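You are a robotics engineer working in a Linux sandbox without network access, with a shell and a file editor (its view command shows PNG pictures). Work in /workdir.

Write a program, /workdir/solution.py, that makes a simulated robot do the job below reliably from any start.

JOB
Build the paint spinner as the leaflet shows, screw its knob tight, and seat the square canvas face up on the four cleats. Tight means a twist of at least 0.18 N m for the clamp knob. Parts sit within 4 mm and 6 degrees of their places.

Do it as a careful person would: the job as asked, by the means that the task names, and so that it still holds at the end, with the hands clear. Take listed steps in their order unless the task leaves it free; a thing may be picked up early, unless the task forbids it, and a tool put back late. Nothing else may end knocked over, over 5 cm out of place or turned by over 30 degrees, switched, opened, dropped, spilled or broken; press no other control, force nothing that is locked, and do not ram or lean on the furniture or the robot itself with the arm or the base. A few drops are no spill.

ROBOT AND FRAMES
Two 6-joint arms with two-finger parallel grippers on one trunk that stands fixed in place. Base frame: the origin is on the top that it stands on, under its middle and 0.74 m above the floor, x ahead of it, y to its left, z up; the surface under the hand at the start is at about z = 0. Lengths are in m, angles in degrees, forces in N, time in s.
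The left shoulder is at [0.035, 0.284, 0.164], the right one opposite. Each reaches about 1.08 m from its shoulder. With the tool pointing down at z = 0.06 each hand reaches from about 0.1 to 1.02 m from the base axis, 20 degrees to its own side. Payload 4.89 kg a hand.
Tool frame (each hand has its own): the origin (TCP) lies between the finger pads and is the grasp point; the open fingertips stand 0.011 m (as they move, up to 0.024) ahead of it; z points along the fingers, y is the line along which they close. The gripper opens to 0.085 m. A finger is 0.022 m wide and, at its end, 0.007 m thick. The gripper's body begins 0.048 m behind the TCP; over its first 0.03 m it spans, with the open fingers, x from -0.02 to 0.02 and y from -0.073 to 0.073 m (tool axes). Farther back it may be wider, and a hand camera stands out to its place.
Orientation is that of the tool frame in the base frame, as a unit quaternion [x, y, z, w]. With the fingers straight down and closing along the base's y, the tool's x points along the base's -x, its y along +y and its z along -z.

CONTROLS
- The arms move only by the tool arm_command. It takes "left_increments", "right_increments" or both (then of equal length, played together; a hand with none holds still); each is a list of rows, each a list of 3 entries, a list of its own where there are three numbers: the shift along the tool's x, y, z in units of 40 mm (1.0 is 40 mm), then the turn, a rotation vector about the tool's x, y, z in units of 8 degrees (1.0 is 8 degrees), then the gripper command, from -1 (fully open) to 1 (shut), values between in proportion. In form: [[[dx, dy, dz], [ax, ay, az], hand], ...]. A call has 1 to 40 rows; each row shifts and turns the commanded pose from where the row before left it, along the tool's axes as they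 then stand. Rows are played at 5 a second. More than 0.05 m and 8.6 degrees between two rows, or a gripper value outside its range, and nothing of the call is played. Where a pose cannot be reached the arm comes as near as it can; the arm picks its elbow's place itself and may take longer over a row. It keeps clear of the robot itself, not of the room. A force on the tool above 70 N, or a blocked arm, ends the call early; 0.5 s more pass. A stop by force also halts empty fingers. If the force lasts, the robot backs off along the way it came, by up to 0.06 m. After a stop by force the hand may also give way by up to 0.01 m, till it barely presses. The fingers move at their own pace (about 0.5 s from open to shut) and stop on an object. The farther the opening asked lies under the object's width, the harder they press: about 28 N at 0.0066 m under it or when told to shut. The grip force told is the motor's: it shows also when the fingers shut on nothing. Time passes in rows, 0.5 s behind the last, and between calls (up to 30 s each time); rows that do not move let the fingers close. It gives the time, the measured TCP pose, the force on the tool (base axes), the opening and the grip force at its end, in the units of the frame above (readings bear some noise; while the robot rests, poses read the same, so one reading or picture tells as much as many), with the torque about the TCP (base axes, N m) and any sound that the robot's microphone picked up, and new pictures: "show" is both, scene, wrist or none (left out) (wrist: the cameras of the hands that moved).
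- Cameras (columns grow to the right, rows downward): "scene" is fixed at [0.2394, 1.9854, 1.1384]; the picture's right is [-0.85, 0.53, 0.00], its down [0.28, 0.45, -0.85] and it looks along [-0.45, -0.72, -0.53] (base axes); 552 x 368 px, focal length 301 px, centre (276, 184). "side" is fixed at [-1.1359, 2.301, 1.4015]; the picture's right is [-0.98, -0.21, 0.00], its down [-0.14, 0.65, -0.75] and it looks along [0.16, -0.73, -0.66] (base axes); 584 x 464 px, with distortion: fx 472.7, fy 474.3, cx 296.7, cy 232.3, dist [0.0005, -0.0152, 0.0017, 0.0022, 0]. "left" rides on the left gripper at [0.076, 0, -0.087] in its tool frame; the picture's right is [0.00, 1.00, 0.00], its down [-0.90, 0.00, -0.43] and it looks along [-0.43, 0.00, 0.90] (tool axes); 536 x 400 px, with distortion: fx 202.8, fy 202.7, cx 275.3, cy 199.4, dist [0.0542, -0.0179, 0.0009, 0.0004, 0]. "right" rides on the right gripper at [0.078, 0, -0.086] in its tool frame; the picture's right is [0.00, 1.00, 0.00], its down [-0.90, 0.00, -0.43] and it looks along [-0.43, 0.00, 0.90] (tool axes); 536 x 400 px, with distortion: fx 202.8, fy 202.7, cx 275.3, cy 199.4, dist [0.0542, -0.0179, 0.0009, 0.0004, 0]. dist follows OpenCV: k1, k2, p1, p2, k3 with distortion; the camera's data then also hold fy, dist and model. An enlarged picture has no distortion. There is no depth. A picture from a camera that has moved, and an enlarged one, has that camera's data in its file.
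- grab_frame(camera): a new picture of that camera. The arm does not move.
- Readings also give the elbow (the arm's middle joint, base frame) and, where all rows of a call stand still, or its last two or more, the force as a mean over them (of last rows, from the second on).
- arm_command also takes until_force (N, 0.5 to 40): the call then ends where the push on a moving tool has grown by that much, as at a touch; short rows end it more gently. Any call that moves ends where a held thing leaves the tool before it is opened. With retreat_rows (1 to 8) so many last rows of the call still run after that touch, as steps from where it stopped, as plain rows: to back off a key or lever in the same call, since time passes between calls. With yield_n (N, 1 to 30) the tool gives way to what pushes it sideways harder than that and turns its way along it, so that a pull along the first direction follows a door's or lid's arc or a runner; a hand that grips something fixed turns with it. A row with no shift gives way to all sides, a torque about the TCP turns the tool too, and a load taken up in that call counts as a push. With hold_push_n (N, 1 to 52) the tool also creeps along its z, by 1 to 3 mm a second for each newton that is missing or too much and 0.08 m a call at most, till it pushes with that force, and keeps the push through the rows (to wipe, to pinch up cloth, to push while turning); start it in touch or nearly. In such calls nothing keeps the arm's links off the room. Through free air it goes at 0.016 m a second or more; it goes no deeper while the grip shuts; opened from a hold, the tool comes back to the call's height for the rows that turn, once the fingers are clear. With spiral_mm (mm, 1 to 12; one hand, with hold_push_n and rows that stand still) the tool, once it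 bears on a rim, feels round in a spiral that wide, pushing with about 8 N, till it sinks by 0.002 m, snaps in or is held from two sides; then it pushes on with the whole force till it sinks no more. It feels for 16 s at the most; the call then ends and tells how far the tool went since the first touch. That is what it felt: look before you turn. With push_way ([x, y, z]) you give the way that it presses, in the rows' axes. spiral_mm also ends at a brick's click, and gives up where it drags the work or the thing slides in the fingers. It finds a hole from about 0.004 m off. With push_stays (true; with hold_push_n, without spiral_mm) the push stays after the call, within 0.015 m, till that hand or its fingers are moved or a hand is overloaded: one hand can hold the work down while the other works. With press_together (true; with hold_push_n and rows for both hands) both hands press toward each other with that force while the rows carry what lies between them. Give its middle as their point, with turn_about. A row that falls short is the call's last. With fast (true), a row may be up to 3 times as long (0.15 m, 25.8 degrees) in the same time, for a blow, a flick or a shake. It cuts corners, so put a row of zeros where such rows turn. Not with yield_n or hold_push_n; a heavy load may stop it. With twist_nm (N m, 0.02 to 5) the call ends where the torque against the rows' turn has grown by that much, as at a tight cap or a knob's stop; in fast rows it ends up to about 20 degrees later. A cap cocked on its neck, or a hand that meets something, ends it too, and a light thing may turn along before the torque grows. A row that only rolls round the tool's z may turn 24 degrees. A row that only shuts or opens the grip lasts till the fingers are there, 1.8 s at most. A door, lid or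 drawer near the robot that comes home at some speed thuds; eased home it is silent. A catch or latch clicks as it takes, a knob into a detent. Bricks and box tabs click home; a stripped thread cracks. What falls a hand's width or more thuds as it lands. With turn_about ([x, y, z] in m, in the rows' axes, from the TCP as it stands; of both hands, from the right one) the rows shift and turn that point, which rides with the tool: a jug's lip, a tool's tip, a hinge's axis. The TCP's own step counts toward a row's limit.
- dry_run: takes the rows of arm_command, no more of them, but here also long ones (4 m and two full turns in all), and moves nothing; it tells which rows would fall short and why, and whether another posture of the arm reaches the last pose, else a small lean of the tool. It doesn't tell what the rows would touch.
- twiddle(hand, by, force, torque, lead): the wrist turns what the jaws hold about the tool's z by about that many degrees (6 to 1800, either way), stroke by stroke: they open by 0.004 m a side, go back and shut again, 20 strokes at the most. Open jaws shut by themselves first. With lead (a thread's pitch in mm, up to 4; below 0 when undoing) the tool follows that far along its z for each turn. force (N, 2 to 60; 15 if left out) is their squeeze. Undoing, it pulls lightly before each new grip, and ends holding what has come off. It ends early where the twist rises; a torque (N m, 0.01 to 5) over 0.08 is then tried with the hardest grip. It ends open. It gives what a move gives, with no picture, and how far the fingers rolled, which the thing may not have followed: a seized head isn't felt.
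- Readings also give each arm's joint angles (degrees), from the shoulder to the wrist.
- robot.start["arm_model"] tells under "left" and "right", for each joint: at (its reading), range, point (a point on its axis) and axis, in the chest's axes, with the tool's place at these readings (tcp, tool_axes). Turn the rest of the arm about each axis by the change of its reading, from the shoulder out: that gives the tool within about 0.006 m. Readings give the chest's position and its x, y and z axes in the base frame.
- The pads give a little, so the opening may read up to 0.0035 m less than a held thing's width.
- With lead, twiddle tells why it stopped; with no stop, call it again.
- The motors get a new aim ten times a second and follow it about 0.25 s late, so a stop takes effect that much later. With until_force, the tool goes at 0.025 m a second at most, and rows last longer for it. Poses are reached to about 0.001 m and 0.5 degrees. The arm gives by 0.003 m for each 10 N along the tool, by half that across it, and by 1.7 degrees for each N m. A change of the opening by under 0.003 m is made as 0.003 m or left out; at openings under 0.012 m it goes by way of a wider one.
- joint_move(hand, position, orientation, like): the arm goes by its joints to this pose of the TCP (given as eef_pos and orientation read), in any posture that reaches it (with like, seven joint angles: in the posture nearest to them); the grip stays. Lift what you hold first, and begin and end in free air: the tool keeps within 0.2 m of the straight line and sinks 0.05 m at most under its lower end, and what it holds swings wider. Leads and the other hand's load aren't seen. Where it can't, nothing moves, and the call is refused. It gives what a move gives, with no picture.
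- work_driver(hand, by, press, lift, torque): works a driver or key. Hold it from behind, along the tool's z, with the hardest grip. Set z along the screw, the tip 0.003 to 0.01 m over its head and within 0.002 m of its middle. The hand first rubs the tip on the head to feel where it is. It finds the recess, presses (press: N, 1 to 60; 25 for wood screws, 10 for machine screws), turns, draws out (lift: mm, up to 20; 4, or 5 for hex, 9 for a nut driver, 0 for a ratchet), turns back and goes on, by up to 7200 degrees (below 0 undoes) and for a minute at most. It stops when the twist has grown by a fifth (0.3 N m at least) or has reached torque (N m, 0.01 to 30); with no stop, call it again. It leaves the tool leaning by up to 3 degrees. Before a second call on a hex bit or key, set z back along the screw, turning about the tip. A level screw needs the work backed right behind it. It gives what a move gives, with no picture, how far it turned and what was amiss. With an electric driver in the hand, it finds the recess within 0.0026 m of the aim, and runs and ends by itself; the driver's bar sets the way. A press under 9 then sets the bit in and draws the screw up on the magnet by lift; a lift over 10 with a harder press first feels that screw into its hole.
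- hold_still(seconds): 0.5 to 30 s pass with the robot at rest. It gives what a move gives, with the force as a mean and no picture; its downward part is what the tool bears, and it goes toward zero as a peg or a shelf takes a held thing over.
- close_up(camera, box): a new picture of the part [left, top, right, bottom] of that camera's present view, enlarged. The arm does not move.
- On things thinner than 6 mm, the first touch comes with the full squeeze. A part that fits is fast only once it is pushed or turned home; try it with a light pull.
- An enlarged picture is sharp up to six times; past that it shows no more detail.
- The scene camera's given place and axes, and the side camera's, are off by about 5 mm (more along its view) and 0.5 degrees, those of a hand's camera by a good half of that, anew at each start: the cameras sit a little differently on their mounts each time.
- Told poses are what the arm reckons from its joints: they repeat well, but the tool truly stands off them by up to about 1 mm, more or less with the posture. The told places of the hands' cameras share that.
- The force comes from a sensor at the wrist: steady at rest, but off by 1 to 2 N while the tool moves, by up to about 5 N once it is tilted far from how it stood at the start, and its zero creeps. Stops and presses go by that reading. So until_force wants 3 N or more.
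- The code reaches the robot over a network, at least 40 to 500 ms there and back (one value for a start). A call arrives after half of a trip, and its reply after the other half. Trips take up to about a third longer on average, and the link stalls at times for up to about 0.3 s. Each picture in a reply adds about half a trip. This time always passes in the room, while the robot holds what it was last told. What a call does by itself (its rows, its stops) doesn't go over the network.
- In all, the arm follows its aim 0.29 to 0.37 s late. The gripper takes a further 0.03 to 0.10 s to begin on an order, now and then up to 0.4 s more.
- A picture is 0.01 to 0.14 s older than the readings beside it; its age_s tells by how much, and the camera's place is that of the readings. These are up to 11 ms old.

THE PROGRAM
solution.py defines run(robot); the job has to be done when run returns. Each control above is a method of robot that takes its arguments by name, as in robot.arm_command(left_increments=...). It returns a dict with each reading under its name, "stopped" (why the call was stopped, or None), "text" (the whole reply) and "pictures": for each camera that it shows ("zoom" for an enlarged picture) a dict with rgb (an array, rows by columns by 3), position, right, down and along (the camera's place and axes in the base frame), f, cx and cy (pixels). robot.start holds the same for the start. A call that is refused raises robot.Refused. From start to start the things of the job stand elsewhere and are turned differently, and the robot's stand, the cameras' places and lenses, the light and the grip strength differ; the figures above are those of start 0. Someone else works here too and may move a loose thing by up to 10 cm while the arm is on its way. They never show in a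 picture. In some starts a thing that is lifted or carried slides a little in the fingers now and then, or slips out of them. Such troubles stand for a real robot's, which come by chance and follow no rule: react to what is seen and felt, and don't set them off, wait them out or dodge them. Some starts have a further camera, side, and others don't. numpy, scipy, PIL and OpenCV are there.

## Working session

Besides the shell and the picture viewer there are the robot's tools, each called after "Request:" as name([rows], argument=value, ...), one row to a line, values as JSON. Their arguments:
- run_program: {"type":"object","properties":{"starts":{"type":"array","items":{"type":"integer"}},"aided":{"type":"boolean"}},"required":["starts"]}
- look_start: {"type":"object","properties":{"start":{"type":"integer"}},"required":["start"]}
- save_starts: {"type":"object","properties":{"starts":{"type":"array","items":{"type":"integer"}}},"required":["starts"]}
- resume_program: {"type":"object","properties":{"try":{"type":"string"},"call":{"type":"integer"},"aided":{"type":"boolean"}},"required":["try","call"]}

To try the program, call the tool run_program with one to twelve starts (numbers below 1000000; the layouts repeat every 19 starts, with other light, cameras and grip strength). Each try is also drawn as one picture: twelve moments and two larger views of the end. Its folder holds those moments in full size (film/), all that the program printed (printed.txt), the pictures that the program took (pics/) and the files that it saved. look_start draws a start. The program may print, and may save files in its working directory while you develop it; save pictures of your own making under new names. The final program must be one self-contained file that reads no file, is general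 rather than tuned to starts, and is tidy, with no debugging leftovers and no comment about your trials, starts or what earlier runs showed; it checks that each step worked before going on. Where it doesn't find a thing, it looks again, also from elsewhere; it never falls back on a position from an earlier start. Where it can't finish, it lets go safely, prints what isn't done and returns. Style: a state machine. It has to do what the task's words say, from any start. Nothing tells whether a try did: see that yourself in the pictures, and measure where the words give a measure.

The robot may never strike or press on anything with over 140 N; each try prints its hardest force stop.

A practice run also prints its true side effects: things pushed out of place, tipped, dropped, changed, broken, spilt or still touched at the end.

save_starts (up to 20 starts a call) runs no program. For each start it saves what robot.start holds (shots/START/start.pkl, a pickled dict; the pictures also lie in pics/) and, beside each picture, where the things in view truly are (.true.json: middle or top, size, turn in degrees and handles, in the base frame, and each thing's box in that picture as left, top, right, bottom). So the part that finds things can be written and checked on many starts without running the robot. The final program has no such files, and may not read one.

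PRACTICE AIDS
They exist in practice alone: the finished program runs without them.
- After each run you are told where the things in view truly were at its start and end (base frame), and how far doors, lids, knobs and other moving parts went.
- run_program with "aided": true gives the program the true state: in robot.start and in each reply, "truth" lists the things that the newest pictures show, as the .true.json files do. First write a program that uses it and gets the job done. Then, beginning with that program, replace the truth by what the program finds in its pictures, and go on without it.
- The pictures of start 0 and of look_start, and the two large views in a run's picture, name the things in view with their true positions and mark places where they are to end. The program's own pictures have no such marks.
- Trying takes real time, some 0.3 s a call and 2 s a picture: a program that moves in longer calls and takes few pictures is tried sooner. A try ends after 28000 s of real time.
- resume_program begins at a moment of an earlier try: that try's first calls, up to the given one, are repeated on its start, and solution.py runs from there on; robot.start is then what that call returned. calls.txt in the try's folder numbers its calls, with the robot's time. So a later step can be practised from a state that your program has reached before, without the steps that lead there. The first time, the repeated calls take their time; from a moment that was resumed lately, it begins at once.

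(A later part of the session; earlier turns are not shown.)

```bash
cd /workdir && ls && wc -l src/*.py dev/*.py
```

```text
build.sh
dev
pics
runs
shots
solution.py
src
start0
tools
   105 src/a_head.py
   231 src/b_arm.py
   123 src/c_cam.py
   250 src/d_shapes.py
   116 src/e_fit.py
   199 src/f_scene.py
   300 src/g_plan.py
   190 src/h_pilot.py
   369 src/i_job.py
    72 dev/base0.py
    60 dev/data.py
    28 dev/rec.py
    21 dev/resume.py
    31 dev/show.py
   108 dev/sim.py
    20 dev/t_arm.py
    26 dev/t_calib.py
    42 dev/t_dims.py
    51 dev/t_dims2.py
    31 dev/t_dry.py
    16 dev/t_find.py
    28 dev/t_parts.py
    28 dev/t_plan.py
    50 dev/trace.py
    33 dev/why.py
    26 dev/x_dry.py
    21 dev/x_dry2.py
     2 dev/x_go.py
    16 dev/x_hand.py
    11 dev/x_ins.py
     7 dev/x_look.py
    19 dev/x_noise.py
    27 dev/x_survey.py
  2657 total
```

```bash
cd /workdir && cat src/a_head.py src/b_arm.py
```

```text
"""Builds the paint spinner of the leaflet, tightens its knob and seats the canvas on the cleats.

Poses are 4 x 4 matrices in the base frame, lengths are in metres, angles in degrees.  A part's own
frame has its origin in the middle of its underside and z pointing up, as it sits in the spinner.
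"""
import enum
import functools
import itertools
from typing import NamedTuple

import cv2
import numpy as np
from scipy.optimize import least_squares
from scipy.spatial import ConvexHull
from scipy.spatial.distance import cdist
from scipy.spatial.transform import Rotation

MM = 0.001
UP = np.array([0.0, 0.0, 1.0])


class Trouble(Exception):
    """A step did not work out."""


class Dropped(Trouble):
    """The held part has left the fingers."""


# ---------------------------------------------------------------------------------------- geometry

def unit(v):
    v = np.asarray(v, float)
    return v / np.maximum(np.linalg.norm(v, axis=-1, keepdims=True), 1e-12)


def norm(v):
    return float(np.linalg.norm(v))


def pose(position=(0, 0, 0), rotation=np.eye(3)):
    result = np.eye(4)
    result[:3, :3], result[:3, 3] = rotation, position
    return result


def inverse(t):
    return pose(-t[:3, :3].T @ t[:3, 3], t[:3, :3].T)


def apply(t, points):
    return np.asarray(points, float) @ t[:3, :3].T + t[:3, 3]


def shifted(t, by):
    return pose(t[:3, 3] + by, t[:3, :3])


def turn(vector):
    """The rotation matrix of a rotation vector given in degrees."""
    return cv2.Rodrigues(np.radians(np.asarray(vector, float)))[0]


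def turn_vector(rotation):
    return Rotation.from_matrix(rotation).as_rotvec(degrees=True)


def heading(azimuth):
    return np.array([np.cos(np.radians(azimuth)), np.sin(np.radians(azimuth)), 0.0])


def azimuth_of(v):
    return float(np.degrees(np.arctan2(v[1], v[0])))


def angle_between(a, b):
    return float(np.degrees(np.arccos(np.clip(unit(a) @ unit(b), -1, 1))))


def swing(a, b):
    """The shortest rotation that takes direction a to direction b."""
    axis = np.cross(a, b)
    return turn(unit(axis if norm(axis) > 1e-9 else (1, 0, 0)) * angle_between(a, b))


def wrap(angle, period=360.0):
    return (angle + period / 2) % period - period / 2


def upright(position, yaw=0.0):
    return pose(position, turn((0, 0, yaw)))


def tilt_of(t):
    return angle_between(t[:3, 2], UP)


def yaw_of(t):
    return azimuth_of(t[:3, 0])


def tool_down(yaw=0.0, pitch=0.0):
    """Fingers down, the camera looking toward `yaw`; `pitch` swings the fingertips that way too."""
    return turn((0, 0, yaw)) @ turn((0, -pitch, 0)) @ np.diag([-1.0, 1.0, -1.0])


# -------------------------------------------------------------------------------------------- arms

FULL_OPENING = 0.085
JOINTS = (0, 1, 3, 4, 5, 6)         # of the seven that are told, the third does not move


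def fingertip_reach(opening):
    """How far the fingertips stand ahead of the TCP; they swing forward as they close."""
    return float(np.interp(opening, (0, 0.015, 0.03, 0.045, 0.06, 0.072, 0.085),
                           (0.024, 0.0243, 0.0237, 0.022, 0.0192, 0.016, 0.0112)))


class Kinematics:
    """Closed-form model of one six-joint arm, with its lengths taken from the robot's arm model."""

    def __init__(self, model, chest):
        points, axes = np.array(model["point"]) + chest, np.array(model["axis"])
        across = axes[1]
        self.side = -np.sign(axes[0][2])
        self.base = points[0]
        self.upper = norm(np.cross(points[3] - points[1], across))
        self.fore = norm(np.cross(points[4] - points[3], across))
        self.offset = abs((points[5] - points[0]) @ across)
        self.wrist = abs((points[6] - points[5]) @ axes[5])
        self.hand = abs((np.array(model["tcp"]) + chest - points[5]) @ axes[6])
        self.limits = np.array(model["range"])[list(JOINTS)]

    def _plane(self, first_joint):
        ahead = heading(-self.side * first_joint)
        return ahead, self.side * np.array([ahead[1], -ahead[0], 0.0])

    def _chain(self, q):
        ahead, inward = self._plane(q[0])
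        lift, bend, pitch, roll = np.radians([q[1], q[1] + q[2], q[1] + q[2] - q[3], q[4]])
        elbow = self.base + self.upper * (np.cos(lift) * UP + np.sin(lift) * ahead)
        wrist = elbow + self.fore * (np.cos(bend) * UP + np.sin(bend) * ahead)
        link = np.cos(pitch) * ahead - np.sin(pitch) * UP
        along = np.cos(roll) * inward - np.sin(roll) * (np.cos(pitch) * UP + np.sin(pitch) * ahead)
        return inward, elbow, wrist, link, along

    def forward(self, q):
        inward, _, wrist, link, along = self._chain(q)
        x = turn(-self.side * q[5] * along) @ -link
        position = wrist + self.offset * inward + self.wrist * link + self.hand * along
        return pose(position, np.column_stack([x, np.cross(along, x), along]))

    def solve(self, tool, branch=1, margin=4.0):
        """Joint angles with the elbow up and the fifth joint of the sign `branch`, or None."""
        along = tool[:3, 2]
        centre = tool[:3, 3] - self.hand * along - self.base
        radius = norm(centre[:2])
        if radius < self.offset + 0.03:
            return None
        first = wrap(-self.side * azimuth_of(centre) - np.degrees(np.arcsin(self.offset / radius)))
        ahead, inward = self._plane(first)
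        pitch = np.arctan2(-branch * along @ ahead, -branch * along[2])
        link = np.cos(pitch) * ahead - np.sin(pitch) * UP
        wrist = centre - self.wrist * link
        out, up = wrist @ ahead, wrist[2]
        cosine = (out ** 2 + up ** 2 - self.upper ** 2 - self.fore ** 2) / (2 * self.upper * self.fore)
        if abs(cosine) > 0.985:
            return None
        bend = np.arccos(cosine)
        lift = np.arctan2(out, up) - np.arctan2(self.fore * np.sin(bend), self.upper + self.fore * cosine)
        roll = branch * np.arccos(np.clip(along @ inward, -1, 1))
        last = -self.side * np.arctan2(link @ tool[:3, 1], -link @ tool[:3, 0])
        q = np.r_[first, np.degrees([lift, bend, lift + bend - pitch, roll, last])]
        q[3] = self.limits[3, 0] + (q[3] - self.limits[3, 0]) % 360
        within = np.all(q > self.limits[:, 0] + margin) and np.all(q < self.limits[:, 1] - margin)
        return q if within else None

    def spheres(self, q):
        """The links as rows of (x, y, z, radius): those up to the elbow, and those beyond it."""
        inward, elbow, wrist, link, along = self._chain(q)
        second = wrist + self.offset * inward
        third = second + self.wrist * link

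        def rods(*ends):
            return np.vstack([np.c_[np.linspace(a, b, n), np.full(n, r)] for a, b, n, r in ends])

        inner = rods((self.base * (1, 1, 0), self.base + 0.02 * UP, 5, 0.068),
                     (self.base, self.base + 0.16 * inward, 5, 0.064),
                     (self.base + 0.138 * inward, elbow + 0.138 * inward, 11, 0.054),
                     (elbow, elbow + 0.16 * inward, 4, 0.064))
        outer = rods((elbow, wrist, 11, 0.045), (wrist - 0.02 * inward, second, 5, 0.043),
                     (second - 0.025 * link, third, 4, 0.043), (third - 0.025 * along, third + 0.14 * along, 6, 0.043))
        return inner, outer


class Arm:
    """One arm: its readings, the pose that it was last told, and its basic moves."""

    def __init__(self, rig, name):
        self.rig, self.name = rig, name
        start = rig.robot.start
        self.model = Kinematics(start["arm_model"][name], np.array(start["chest position"]))
        self.aim = self.tool
        self.opening = self.width
        self.load = None            # the part in the fingers
        self.grip = None            # its pose in the tool frame
        self.camera = Camera(self, start["pictures"][name])

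    def _reading(self, key):
        return self.rig.readings[f"{self.name}_{key}"]

    @property
    def tool(self):
        return pose(self._reading("eef_pos"), Rotation.from_quat(self._reading("orientation")).as_matrix())

    @property
    def joints(self):
        return np.array(self._reading("joint angles"))[list(JOINTS)]

    @property
    def branch(self):
        return 1 if self.joints[4] >= 0 else -1

    @property
    def force(self):
        return np.array(self._reading("contact_force"))

    @property
    def torque(self):
        return np.array(self._reading("ft_torque"))

    @property
    def width(self):
        return self._reading("width")

    @property
    def other(self):
        return next(arm for arm in self.rig.arms if arm is not self)

    def _rows(self, poses):
        jaws = float(np.clip(1 - 2 * self.opening / FULL_OPENING, -1, 1))
        steps = [inverse(a) @ b for a, b in zip([self.aim] + poses, poses)]
        return [[(s[:3, 3] / 0.04).tolist(), (turn_vector(s[:3, :3]) / 8).tolist(), jaws] for s in steps]

    def _divide(self, waypoints, step):
        poses, last = [], self.aim
        for goal in waypoints:
            shift, spin = goal[:3, 3] - last[:3, 3], turn_vector(last[:3, :3].T @ goal[:3, :3])
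            count = max(1, int(np.ceil(max(norm(shift) / step, norm(spin) / 8) - 1e-6)))
            poses += [pose(last[:3, 3] + shift * k, last[:3, :3] @ turn(spin * k))
                      for k in np.arange(1, count + 1) / count]
            last = goal
        return poses

    def move(self, *waypoints, step=0.03, **options):
        """Goes straight from waypoint to waypoint; tells whether something stopped the tool."""
        poses = self._divide(waypoints, step)
        for first in range(0, len(poses), 40):
            chunk = poses[first:first + 40]
            reply = self.rig.call("arm_command", **{f"{self.name}_increments": self._rows(chunk)}, **options)
            short = "out of reach" in reply["text"]
            self.aim = self.tool if reply["stopped"] or short or "yield_n" in options else chunk[-1]
            self.check_load()
            if short:
                raise Trouble(f"the {self.name} arm cannot reach its pose")
            if reply["stopped"]:
                return True
        return False

    def glide(self, *waypoints, step=0.03):
        """A move through free air, which nothing should stop."""
        if self.move(*waypoints, step=step):
            raise Trouble(f"the {self.name} arm was stopped on its way")
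        self._rein_in(0.001, 0.5)

    def _rein_in(self, slack, angle_slack):
        """Keeps the reckoned aim within the given slack of where the tool is read to be."""
        shift = self.tool[:3, 3] - self.aim[:3, 3]
        spin = turn_vector(self.tool[:3, :3] @ self.aim[:3, :3].T)
        shift, spin = shift * (np.abs(shift) > slack), spin * (np.abs(spin) > angle_slack)
        shift, spin = shift - 0.3 * slack * np.sign(shift), spin - 0.3 * angle_slack * np.sign(spin)
        self.aim = pose(self.aim[:3, 3] + shift, turn(spin) @ self.aim[:3, :3])
        return bool(shift.any() or spin.any())

    def settle(self, goal, step=0.015):
        """Goes to a pose in free air as exactly as the arm's steps allow."""
        for _ in range(3):
            if self.move(goal, goal, goal, step=step):
                raise Trouble(f"the {self.name} arm was stopped on its way")
            if not self._rein_in(0.00065, 0.4):
                break

    def swing_to(self, tool, joints):
        """Goes by the joints, as it must where the wrist passes through its straight posture."""
        reply = self.rig.call("joint_move", hand=self.name, position=tool[:3, 3].tolist(),
                              orientation=Rotation.from_matrix(tool[:3, :3]).as_quat().tolist(),
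                              like=np.insert(joints, 2, 0.0).tolist())
        self.aim = self.tool
        self.check_load()
        if reply["stopped"]:
            raise Trouble(f"the {self.name} arm was stopped on its way")

    def jaws(self, opening):
        self.opening = opening
        self.move(self.aim)

    def feel(self, goal):
        """Takes one small step and gives the force that bears on the tool once it rests."""
        self.move(*[goal] * 5)
        return np.array(self.rig.readings.get(f"{self.name}_mean force", self.force))

    def check_load(self):
        if self.load is not None and self.width < 0.004:
            raise Dropped(f"the {self.load.name} slipped out of the fingers")


class Rig:
    """The robot with its newest readings."""

    def __init__(self, robot):
        self.robot = robot
        self.readings = robot.start
        self.left, self.right = self.arms = [Arm(self, "left"), Arm(self, "right")]

    def call(self, control, **arguments):
        try:
            reply = getattr(self.robot, control)(**arguments)
        except self.robot.Refused as refusal:
            raise Trouble(f"{control} was refused: {refusal}") from None
        if "left_eef_pos" in reply:
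            self.readings = reply
            for arm in self.arms:
                if arm.load:
                    arm.load.pose = arm.tool @ arm.grip
        return reply
```

```bash
cd /workdir && cat src/g_plan.py
```

```text
# ---------------------------------------------------------------------------------------- planning

FAR = 0.03                          # gaps wider than this need not be known
TRAVEL_FLOOR = 0.085                # the hands travel above every loose part
HAND_SPHERES = np.array([(0, side * y, z, r) for side in (-1, 1) for y, z, r in ((30, 0, 30), (38, -40, 38), (33, -80, 42))]
                        + [(82, 0, -98, 26), (50, 0, -118, 22), (-33, 0, -100, 36)]) * MM
PARKS = [np.array([swivel, lift, bend, lift + bend, 90.0, -15.0])
         for swivel in (-25, -50, -75, -105, 10) for lift, bend in ((-22, 80), (-36, 100), (-30, 60))]


class Space:
    """A set of things to keep clear of."""

    def __init__(self, things):
        solids = [(solid, thing.pose) for thing in things for solid in thing.shape.solids]
        self.planes = [solid.planes @ inverse(place) for solid, place in solids]
        self.low, self.high = (np.array([bound(apply(place, solid.corners), 0) for solid, place in solids]).reshape(-1, 3)
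                               for bound in (np.min, np.max))

    def gap(self, points, radii=0.0):
        radii = np.broadcast_to(radii, len(points))
        gap, pad = FAR, FAR + radii.max()
        for k in np.flatnonzero(np.all((self.low < points.max(0) + pad) & (self.high > points.min(0) - pad), axis=1)):
            near = np.all((points > self.low[k] - pad) & (points < self.high[k] + pad), axis=1)
            if near.any():
                gap = min(gap, ((points[near] @ self.planes[k][:, :3].T + self.planes[k][:, 3]).max(1) - radii[near]).min())
        return gap


def sphere_gap(a, b):
    return (cdist(a[:, :3], b[:, :3]) - a[:, 3:] - b[:, 3]).min()


def hand_points(tool, opening):
    return apply(tool, np.vstack([fingers_at(tool, opening).shape.skin, WRIST.skin]))


class Posture:
    """An arm at certain joint angles, as spheres."""

    def __init__(self, arm, q):
        self.arm, self.q, self.tool = arm, q, arm.model.forward(q)
        self.branch = 1 if q[4] >= 0 else -1
        self.inner, self.outer = arm.model.spheres(q)
        self.hand = np.c_[apply(self.tool, HAND_SPHERES[:, :3]), HAND_SPHERES[:, 3]]
        self.spheres = np.vstack([self.inner, self.outer, self.hand])

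    @staticmethod
    def at(arm, tool, branch=1):
        """The posture for a pose of the tool, or None if there is none that steers well."""
        q = arm.model.solve(tool, branch)
        return Posture(arm, q) if q is not None and 11 < abs(q[4]) < 165 else None

    @staticmethod
    def of(arm):
        return Posture.at(arm, arm.aim, arm.branch) or Posture(arm, arm.joints)

    def is_clear(self, space, margin=0.012):
        """Whether the links keep clear of the space, and the arm of itself."""
        links = np.vstack([self.inner[10:], self.outer])
        return (sphere_gap(np.vstack([self.outer[9:], self.hand]), self.inner[:21]) > margin + 0.018
                and sphere_gap(np.vstack([self.outer[-4:], self.hand]), self.outer[:9]) > margin
                and space.gap(links[:, :3], links[:, 3]) > margin)

    def meets(self, other, margin=0.024):
        return sphere_gap(self.spheres, other.spheres) < margin

    @property
    def strain(self):
        """How awkward it is: near a joint's limit, folded up, stretched out, singular or across."""
        bend, wrist, roll = self.q[2], abs(self.q[4]), abs(self.q[5])
        return (max(bend - 143, 0) / 10 + max(55 - bend, 0) / 25 + max(30 - wrist, wrist - 150, 0) / 8
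                + max(roll - 140, 0) / 20 + roll / 600 + 3 * max(-self.arm.model.side * self.tool[1, 3] - 0.1, 0))


class Router:
    """Finds the way of an arm, with what it holds, from one pose in free air to another."""

    def __init__(self, scene, arm):
        self.arm = arm
        self.space = Space(scene.obstacles(arm.load))
        self.load = apply(arm.grip, arm.load.shape.skin) if arm.load else np.empty((0, 3))

    def body(self, tool):
        return np.vstack([hand_points(tool, self.arm.width), apply(tool, self.load)])

    def gap(self, tool):
        return self.space.gap(self.body(tool))

    def allows(self, posture, other, margin, floor=0.0):
        if posture is None or not posture.is_clear(self.space, 0.008) or posture.meets(other, 0.019):
            return False
        load = np.c_[apply(posture.tool, self.load[::7]), np.full(len(self.load[::7]), 0.02)]
        if len(load) and sphere_gap(load, np.vstack([other.spheres, posture.inner, posture.outer[:16]])) < 0:
            return False
        body = self.body(posture.tool)
        return body[:, 2].min() > floor and self.space.gap(body) > margin

    def exits(self, start, other):
        """Ways out of a tight spot: lists of postures that lead up from it, the shortest first."""
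        margin = min(self.gap(start.tool) - 0.001, 0.006)
        rise = max(TRAVEL_FLOOR + 0.008 - self.body(start.tool)[:, 2].min(), 0.0)
        found = []
        for way in [UP] + [unit(UP - 2 * start.tool[:3, 2])] * bool(start.tool[2, 2] > -0.99):
            ladder = [start]
            for height in np.arange(rise % 0.02, 0.33, 0.02):
                posture = Posture.at(self.arm, shifted(start.tool, way / way[2] * height), start.branch)
                if not self.allows(posture, other, margin):
                    break
                ladder = ladder + [posture]
                if height > rise - 0.001 and self.gap(posture.tool) > 0.018:
                    found.append(ladder)
        return sorted(found, key=len)

    def crossing(self, a, b, other, margin=0.016, floor=TRAVEL_FLOOR - 0.005):
        count = int(max(np.abs(b.q - a.q).max() / 6, norm(b.tool[:3, 3] - a.tool[:3, 3]) / 0.028)) + 1
        postures = [Posture(self.arm, q) for q in np.linspace(a.q, b.q, count + 1)]
        order = sorted(range(1, count), key=lambda k: k % 4)
        return postures if all(self.allows(postures[k], other, margin, floor) for k in order) else None

    def route(self, start, goal, other):
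        """Postures that lead from start to goal past the other arm's posture, or None."""
        if norm(goal.tool[:3, 3] - start.tool[:3, 3]) < 0.05 and np.abs(goal.q - start.q).max() < 25:
            direct = self.crossing(start, goal, other, min(self.gap(start.tool), self.gap(goal.tool), 0.01) - 0.002, 0)
            if direct:
                return direct
        ups, downs = self.exits(start, other), self.exits(goal, other)
        if not ups or not downs:
            return None
        pairs = {tuple(next((k for k, way in enumerate(ways) if way[-1].tool[2, 3] > height), len(ways) - 1)
                       for ways in (ups, downs)) for height in np.arange(0.1, 0.5, 0.04)}
        for via in [None] + [Posture.at(self.arm, pose((x, y * self.arm.model.side, 0.33), tool_down()))
                             for x, y in ((0.36, 0.15), (0.38, -0.1), (0.42, 0.38))]:
            for up, down in sorted(pairs):
                stops = [stop for stop in (ups[up][-1], via, downs[down][-1]) if stop]
                legs = [self.crossing(a, b, other) for a, b in zip(stops, stops[1:])]
                if all(legs):
                    return ups[up] + [posture for leg in legs for posture in leg] + downs[down][::-1]
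        return None


class Hold(NamedTuple):
    """A way to hold a part, in millimetres in its frame."""
    width: float
    height: float                   # of the point between the pads
    lowest: float                   # how low the fingertips may go
    pitches: tuple                  # how far the hand may lean from the part's axis
    cost: float = 0.0
    along: float = 0.0              # where along an arm
    depth: float = 10.0             # how far the fingertips go past the point at most


SHALLOW, STEEP = (0, 10, 20, 30, 40), (0, 10, 20, 30, 40, 50, 60, 75, 90)
ARM_HOLDS = [Hold(22, 6, 1.8, SHALLOW[:3], cost, side * x) for side in (-1, 1) for x, cost in ((43, 0), (58, 1), (79, 3))]
HOLDS = {BEARING: [Hold(31, 5, 1.8, SHALLOW)], WASHER: [Hold(31, 2, -2, SHALLOW)], KNOB: [Hold(35, 10, 2.5, SHALLOW)],
         HUB: [Hold(58, 29, 17, STEEP), Hold(8, 53, 44, STEEP, 1.5)], LOWER_ARM: ARM_HOLDS, UPPER_ARM: ARM_HOLDS,
         CLEAT: [Hold(27, 36.3, 23, STEEP), Hold(27, 36.3, 23, STEEP, 0.8, depth=5), Hold(10, 43, 39.3, SHALLOW, 2.5)]}


class Grasp(NamedTuple):
    tool: np.ndarray                # in the part's frame
    width: float
    cost: float


def grasp_at(point, closing, fingers, depth, width, cost, aside=0.0):
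    """The grasp that has this point between the pads, `depth` behind the fingertips."""
    axes = np.column_stack([np.cross(closing, fingers), closing, fingers])
    return Grasp(pose(point - axes @ (aside, 0, fingertip_reach(width) - depth), axes), width, cost)


def grasps(part):
    if part.shape is CANVAS:
        top = max((heading(a) for a in range(0, 360, 90)), key=lambda way: part.pose[2, :3] @ way)
        return [grasp_at(CANVAS.middle + 0.065 * top + along * np.cross(UP, top), side * UP,
                         turn((0, 0, lean)) @ -top, 0.009, 0.017, abs(lean) / 40 + 30 * abs(along))
                for lean in range(-45, 46, 15) for side in (-1, 1) for along in (0, -0.015, 0.015)]
    level = azimuth_of(np.cross(part.pose[2, :3], UP))
    azimuths = (-90, 90) if part.shape.symmetry == 180 else level + np.arange(0, 360, 15)
    found = []
    if part.shape is CLEAT and tilt_of(part.pose) > 45:
        found = [grasp_at(CLEAT.middle, side * UP, heading(azimuth), 0.005, CLEAT.height, 3.0)
                 for side in (-1, 1) for azimuth in azimuths]
    for hold, azimuth in itertools.product(HOLDS[part.shape], azimuths):
        for pitch in sorted({side * pitch for pitch in hold.pitches for side in (-1, 1)}):
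            room, lean = hold.height - hold.lowest, np.radians(abs(pitch))
            aside = np.clip(-pitch / 4, -5, 5) * (room < 10)
            depth = min((room - (11 - abs(aside)) * np.sin(lean)) / max(np.cos(lean), 0.01), hold.depth)
            if depth > 0:
                found.append(grasp_at(np.array([hold.along, 0, hold.height]) * MM, heading(azimuth),
                                      turn(pitch * heading(azimuth)) @ -UP, depth * MM, hold.width * MM,
                                      hold.cost + abs(pitch) / (15 if room < 10 else 60), aside * MM))
    return found


def lean_of(tool):
    return angle_between(tool[:3, 2], -UP)


def lean_cost(tool):
    lean = lean_of(tool)
    return lean / 25 + (lean / 45) ** 2


class Reach(NamedTuple):
    """How a hand comes in to a pose: from `hover` straight to `there`, with its fingers so far apart."""
    cost: float
    there: Posture
    hover: Posture
    opening: float


class Planner:
    """Chooses the arm, the grasp and the postures with which to take a part to one of some goals."""

    def __init__(self, scene, part, shunned=()):
        self.scene, self.part, self.shunned = scene, part, shunned
        self.everything = Space(scene.obstacles(part))
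        self.fixed = Space([scene.room, scene.board] + [thing for thing in scene.seats if thing is not part])
        self.loose = Space([scene.mast, scene.leaflets] + scene.known(part, *scene.seats))
        self.screens = [scene.mast, scene.leaflets] + scene.known(part, *scene.seats)

    def reach(self, arm, tool, back, openings, branch=1):
        postures = [Posture.at(arm, shifted(tool, k * back), branch) for k in (0, 1)]
        if not all(posture and posture.is_clear(self.everything) for posture in postures):
            return None
        cost = max(p.strain for p in postures) + lean_cost(tool)
        cost += sum(3 for hand, old in self.shunned if hand is arm and norm(turn_vector((inverse(old) @ tool)[:3, :3])) < 25
                    and norm(old[:3, 3] - tool[:3, 3]) < 0.04)
        options = []
        for rank, opening in enumerate(openings):
            points = hand_points(tool, opening)
            gap = min(self.loose.gap(points + k * back) for k in (0, 0.3, 0.65, 1))
            if gap > 0.003 and min(self.fixed.gap(points + k * back) for k in (0, 0.5, 1)) > 0.001:
                options.append(Reach(cost + 0.7 * rank + 4 * max(1 - gap / 0.014, 0) ** 2, *postures, opening))
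                if gap > 0.009:
                    break
        if not options:
            return None
        above = Posture.at(arm, shifted(tool, back + 0.07 * UP), branch) or postures[1]
        for rank, park in enumerate(self.scene.parks[arm.other]):
            if not any(posture.meets(park) for posture in (above, *postures)):
                best = min(options, key=lambda option: option.cost)
                return best._replace(cost=best.cost + 0.5 * (rank > 0))
        return None

    def sees(self, reach, point):
        eye = (reach.hover.tool @ reach.hover.arm.camera.mount)[:3, 3]
        return not any(screen.hides([point], eye, 0.008) for screen in self.screens if screen.distance([point])[0] > 0.009)

    def pick(self, arm, grasp):
        tool = self.part.pose @ grasp.tool
        if lean_of(tool) > 62:
            return None
        tip = apply(tool, (0, 0, fingertip_reach(grasp.width)))
        rise = self.part.corners[:, 2].max() - tip[2] + 0.03
        openings = [min(grasp.width + spare, FULL_OPENING) for spare in (0.018, 0.009)]
        for way in [UP] + [-tool[:3, 2]] * (lean_of(tool) > 5):
            reach = self.reach(arm, tool, way * rise / max(way[2], 0.7), openings)
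            if reach and abs(way @ tool[:3, 1]) < 0.12:
                return reach._replace(cost=reach.cost + grasp.cost + 5 * (not self.sees(reach, self.part.middle)))
        return None

    def put(self, arm, grip, width, goals, rise, budget=np.inf):
        """The best way to bring the part, held at `grip`, down onto one of the goals."""
        tools = [goal @ inverse(grip) for goal in goals]
        branches = (1, -1) if lean_of(tools[0]) > 70 else (1,)
        options = [(self.skew_cost(goal, tool), Posture.at(arm, tool, branch))
                   for goal, tool in zip(goals, tools) for branch in branches if self.skew_cost(goal, tool) < budget]
        best = None
        for skew, posture in sorted((o for o in options if o[1]), key=lambda o: round(o[0] + o[1].strain, 1)):
            if skew + posture.strain + lean_cost(posture.tool) + 0.1 > budget:
                break
            reach = self.reach(arm, posture.tool, rise * UP, [width + 0.01], posture.branch)
            if reach and skew + reach.cost < budget:
                budget = skew + reach.cost
                best = reach._replace(cost=budget)
        return best

    def skew_cost(self, goal, tool):
        """A cleat is aimed best with the fingers closing along the cross's arm, which swings aside but cannot slide."""
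        askew = abs(wrap(azimuth_of(goal[:3, 3] - self.scene.spinner[:3, 3]) - azimuth_of(tool[:3, 1]), 180))
        return max(askew - 8, 0) / 15 if self.part.shape is CLEAT else 0.0

    def transfer(self, arms, goals, rise, budget):
        """The grasp and the two reaches that cost least, or None."""
        options = [(grasp.cost + lean_cost(self.part.pose @ grasp.tool) + lean_cost(goals[0] @ grasp.tool), grasp)
                   for grasp in grasps(self.part) if lean_of(goals[0] @ grasp.tool) < 92]
        best = None
        for least, grasp in sorted(options, key=lambda option: option[0]):
            if least + 0.4 > budget:
                break
            for arm in arms:
                pick = self.pick(arm, grasp)
                put = pick and self.put(arm, inverse(grasp.tool), grasp.width, goals, rise, budget - pick.cost)
                if put:
                    best, budget = (grasp, pick, put), pick.cost + put.cost
        return best
```

```bash
cd /workdir && cat src/h_pilot.py
```

```text
# --------------------------------------------------------------------------------- moving and looking

class Pilot:
    """Brings the arms from place to place without touching anything."""

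    def __init__(self, scene):
        self.scene = scene

    def choose_parks(self, arms):
        space = Space([self.scene.room, self.scene.mast, self.scene.leaflets])
        for arm in arms:
            self.scene.parks[arm] = [park for park in (Posture(arm, q) for q in PARKS)
                                     if park.is_clear(space) and space.gap(park.hand[:, :3], park.hand[:, 3]) > 0.02]

    @staticmethod
    def follow(route):
        steps = [(a, b) for a, b in zip(route, route[1:])]
        for singular, stretch in itertools.groupby(steps, lambda step: min(abs(p.q[4]) for p in step) < 10):
            postures = [b for _, b in stretch]
            if singular:
                postures[-1].arm.swing_to(postures[-1].tool, postures[-1].q)
            else:
                postures[-1].arm.glide(*[posture.tool for posture in postures], step=0.045)

    def go(self, goal, then=(), make_room=True):
        """Moves an arm to a posture, with room for those in `then`; tells whether there was a way."""
        arm, other = goal.arm, goal.arm.other
        start, waiting = Posture.of(arm), Posture.of(other)
        router, other_router = Router(self.scene, arm), Router(self.scene, other)
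        for park in [waiting] + self.scene.parks.get(other, []) * make_room:
            if any(posture.meets(park) for posture in (goal, *then)):
                continue
            way = router.route(start, goal, park)
            aside = way and ([park] if park is waiting else other_router.route(waiting, park, start))
            if aside:
                self.follow(aside)
                self.follow(way)
                return True
        return False

    def park(self, arm):
        return any(self.go(park, make_room=False) for park in self.scene.parks.get(arm, []))

    def travel(self, goal, *then):
        if not (self.go(goal, then) or self.park(goal.arm) and self.go(goal, then)):
            raise Trouble(f"there is no free way for the {goal.arm.name} arm")

    def visit(self, arm, tool, make_room=True):
        """Goes to a place to look from, if there is room for it."""
        posture = Posture.at(arm, tool)
        router = Router(self.scene, arm)
        return (bool(posture) and posture.is_clear(router.space) and router.gap(tool) > 0.015
                and self.go(posture, make_room=make_room))


LOOKOUTS = ((0.47, 0.33, -12), (0.34, 0.33, -30), (0.27, 0.08, -25), (0.45, 0.08, -12))     # x, y, pitch
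FURTHER_LOOKOUTS = ((0.52, 0.2, 5), (0.5, 0.5, 0), (0.36, 0.52, -15), (0.25, 0.2, -15), (0.52, -0.03, 5))
SPINDLE_VIEWS = ((0, (70, 0, 200)), (-100, (50, 70, 170)), (-100, (10, 0, 120)),    # yaw, the tip in the tool frame
                 (0, (20, 0, 60)), (100, (10, 0, 120)), (100, (50, -70, 170)))


class Lookout:
    """Keeps the scene up to date with the hand cameras."""

    def __init__(self, rig, scene, pilot):
        self.arms, self.scene, self.pilot = rig.arms, scene, pilot

    @staticmethod
    def overhead(arm):
        return pose((0.42, 0.38 * arm.model.side, 0.36), tool_down())

    def sweep(self, lookouts, height=0.34):
        """Wide views of the table from these places, and from their mirror images."""
        views = []
        for arm in self.arms:
            if not arm.load:
                arm.jaws(FULL_OPENING)
            for x, y, pitch in lookouts:
                if self.pilot.visit(arm, pose((x, y * arm.model.side, height), tool_down(0, pitch))):
                    views.append(arm.camera.look_wide())
            self.pilot.visit(arm, self.overhead(arm))
        return views

    def calibrate(self, arm):
        """Finds how the camera truly sits, by looking at the spindle's tip from several sides."""
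        foot, camera, seen = self.scene.foot, arm.camera, []
        tip = apply(foot.pose, SPINDLE_TIP.middle)
        for yaw, offset in SPINDLE_VIEWS:
            rotation = tool_down(yaw - 45 * arm.model.side)
            if self.pilot.visit(arm, pose(tip - rotation @ offset * MM, rotation)):
                view = camera.look_at(tip, 0.015)
                guess = search(view, SPINDLE_TIP, search(view, FOOT, [foot.pose], 0.018), 0.004)[0]
                fit = Fit([view], SPINDLE_TIP, guess, (0.003, 0.003, 0.003, 0, 0, 0))
                if fit.share > 0.25:
                    seen.append((view, view.project(apply(fit.pose, SPINDLE_TIP.middle))))
        height = apply(self.scene.resting(FOOT, np.eye(3), foot.middle), SPINDLE_TIP.middle)[2]

        def misses(x):
            camera.correction = pose(x[3:6], turn(x[6:]))
            errors = [(view.project(x[:3]) - pixel) * view.pixel_size(x[:3]) / (0.12 * MM) for view, pixel in seen]
            return np.r_[np.ravel(errors), x[3:6] / (3 * MM), x[6:] / 0.25, (x[2] - height) / (0.3 * MM)]

        best = least_squares(misses, np.r_[tip, np.zeros(6)], x_scale=[MM] * 6 + [0.1] * 3).x
        if np.abs(misses(best)).max() > 6 or len(seen) < 4:
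            camera.correction, foot.pose = np.eye(4), None
            raise Trouble(f"the {arm.name} camera's views of the spindle disagree")
        foot.pose = pose(best[:3] - SPINDLE_TIP.middle)

    def inspect(self, arm, part):
        """Takes a close look at a loose part; where it is not found there, a wide one."""
        scene, before = self.scene, part.pose
        view = arm.camera.look_at(part.corners, 0.012)
        value, place = scene.examine(view, part.shape, part.middle, yaw_of(before), 0.01, scene.known(part))
        if value > 0.5:
            part.pose = most_like(part.shape, place, before)
            return True
        scene.find([arm.camera.look_wide()], [part])
        return False

    def watch(self, arm):
        """Brings a hand's camera to where it overlooks the spinner, while the other hand stays."""
        middle, other = self.scene.spinner[:3, 3] + 0.1 * UP, Posture.of(arm.other)
        for distance, pitch in ((0.22, 20), (0.28, 20), (0.28, 0), (0.3, 40)):
            rotations = [tool_down(yaw, pitch) for yaw in range(0, 360, 30)]
            postures = [Posture.at(arm, pose(middle - r @ (0.042, 0, distance), r)) for r in rotations]
            for posture in sorted(filter(None, postures), key=lambda posture: posture.strain):
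                eye = apply(posture.tool, arm.camera.mount[:3, 3])
                sight = np.c_[np.linspace(eye, middle, 8), np.linspace(0, 0.07, 8)][:-2]
                if sphere_gap(sight, other.spheres) > 0 and self.pilot.visit(arm, posture.tool, make_room=False):
                    return
        raise Trouble(f"the {arm.name} hand finds no place from which to watch")

    @staticmethod
    def gauge(arm, watcher):
        """Measures how the held part lies between the fingers, with the camera of the watching hand."""
        part, tool = arm.load, arm.tool
        near = part.corners.clip(tool[:3, 3] - 0.09, tool[:3, 3] + 0.09)
        view = watcher.camera.look_at(near, 0.006) if watcher is arm else watcher.camera.look_at(part.corners, 0.015)
        screens = [fingers_at(tool, arm.width), Thing(WRIST, tool)] * (watcher is not arm)
        pads = tool @ pose((0, 0, 0.015))
        best = None
        for reach, angles in ((0, ()), (0.008, (0,)), (0.015, range(-30, 31, 3))):
            guesses = [pads @ pose(rotation=turn((0, angle, 0))) @ inverse(pads) @ part.pose for angle in angles]
            guess = search(view, part.shape, guesses, reach, screens, level=watcher is not arm)[0] if reach else part.pose
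            fit = Fit([view], part.shape, guess, (0.002, 0.001, 0.002, 1, 3, 1), screens, axes=tool[:3, :3])
            best = fit if best is None or fit.share > best.share + 0.05 else best
            if reach and best.share > 0.6:
                break
        if best.share < 0.35:
            raise Trouble(f"the {part.name} does not lie in the fingers as it should")
        part.pose, arm.grip = best.pose, inverse(tool) @ best.pose

    def locate(self, arm, *also):
        """Measures where the spinner stands and how it is turned; gives the view that showed it."""
        scene = self.scene
        parts = [part for part in scene.seats if part not in (scene.foot, scene.bearing)] or list(scene.seats)
        group = Group([Thing(part.shape, scene.seats[part]) for part in parts])
        radius = 0.08 if scene.lower in parts else 0.03
        ring = [radius * heading(a) + (0, 0, z) for a in range(0, 360, 45) for z in group.middle[2] + np.array((-0.005, 0.025))]
        view = arm.camera.look_at(np.vstack([apply(scene.spinner, ring)] + [thing.corners for thing in also]), 0.003)
        screens = scene.known(*parts)
        for reach, yaws in ((0.006, range(-6, 7, 2)), (0.03, range(-45, 45, 3))):
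            guesses = [upright(scene.spinner[:3, 3], yaw_of(scene.spinner) + yaw) for yaw in yaws]
            guess = search(view, group, guesses if scene.hub in parts else [scene.spinner], reach, screens)[0]
            fit = Fit([view], group, guess, (0.003, 0.003, 0, 0, 0, 3 * (scene.hub in parts)), screens)
            if fit.share > 0.33:
                scene.place_spinner(fit.pose)
                return view
        for part in scene.seats:
            part.pose = None
        raise Trouble("the spinner is not where it was")

    def find_hole(self, arm, goal):
        """The goal of a cleat, moved to just where its hole shows."""
        place = upright(np.r_[goal[:2, 3], self.scene.lower.pose[2, 3]])
        view = arm.camera.look_at(apply(place, HOLE.middle), 0.012)
        fit = Fit([view], HOLE, search(view, HOLE, [place], 0.004, [arm.load])[0], (0.002, 0.002, 0, 0, 0, 0), [arm.load])
        return shifted(goal, fit.pose[:3, 3] - place[:3, 3]) if fit.share > 0.4 else goal

    def is_seated(self, view, part, seat):
        """Whether the part shows at its seat; its pose becomes the one at which it shows, or None."""
        place, screens = self.scene.spinner @ seat, self.scene.known(part)
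        play = 0.002 if part.shape is CANVAS else 0.0005
        fits = [Fit([view], part.shape, shifted(place, rise * UP), (play, play, 0.002, 1, 1, 2), screens)
                for rise in np.arange(0, 0.03, 0.003)]
        fit = max(fits, key=lambda fit: fit.share + 0.08 * (fit is fits[0]))
        part.pose = fit.pose if fit.share > 0.45 else None
        return fit.share > 0.45 and norm(apply(fit.pose, part.shape.middle) - apply(place, part.shape.middle)) < 0.0055
```

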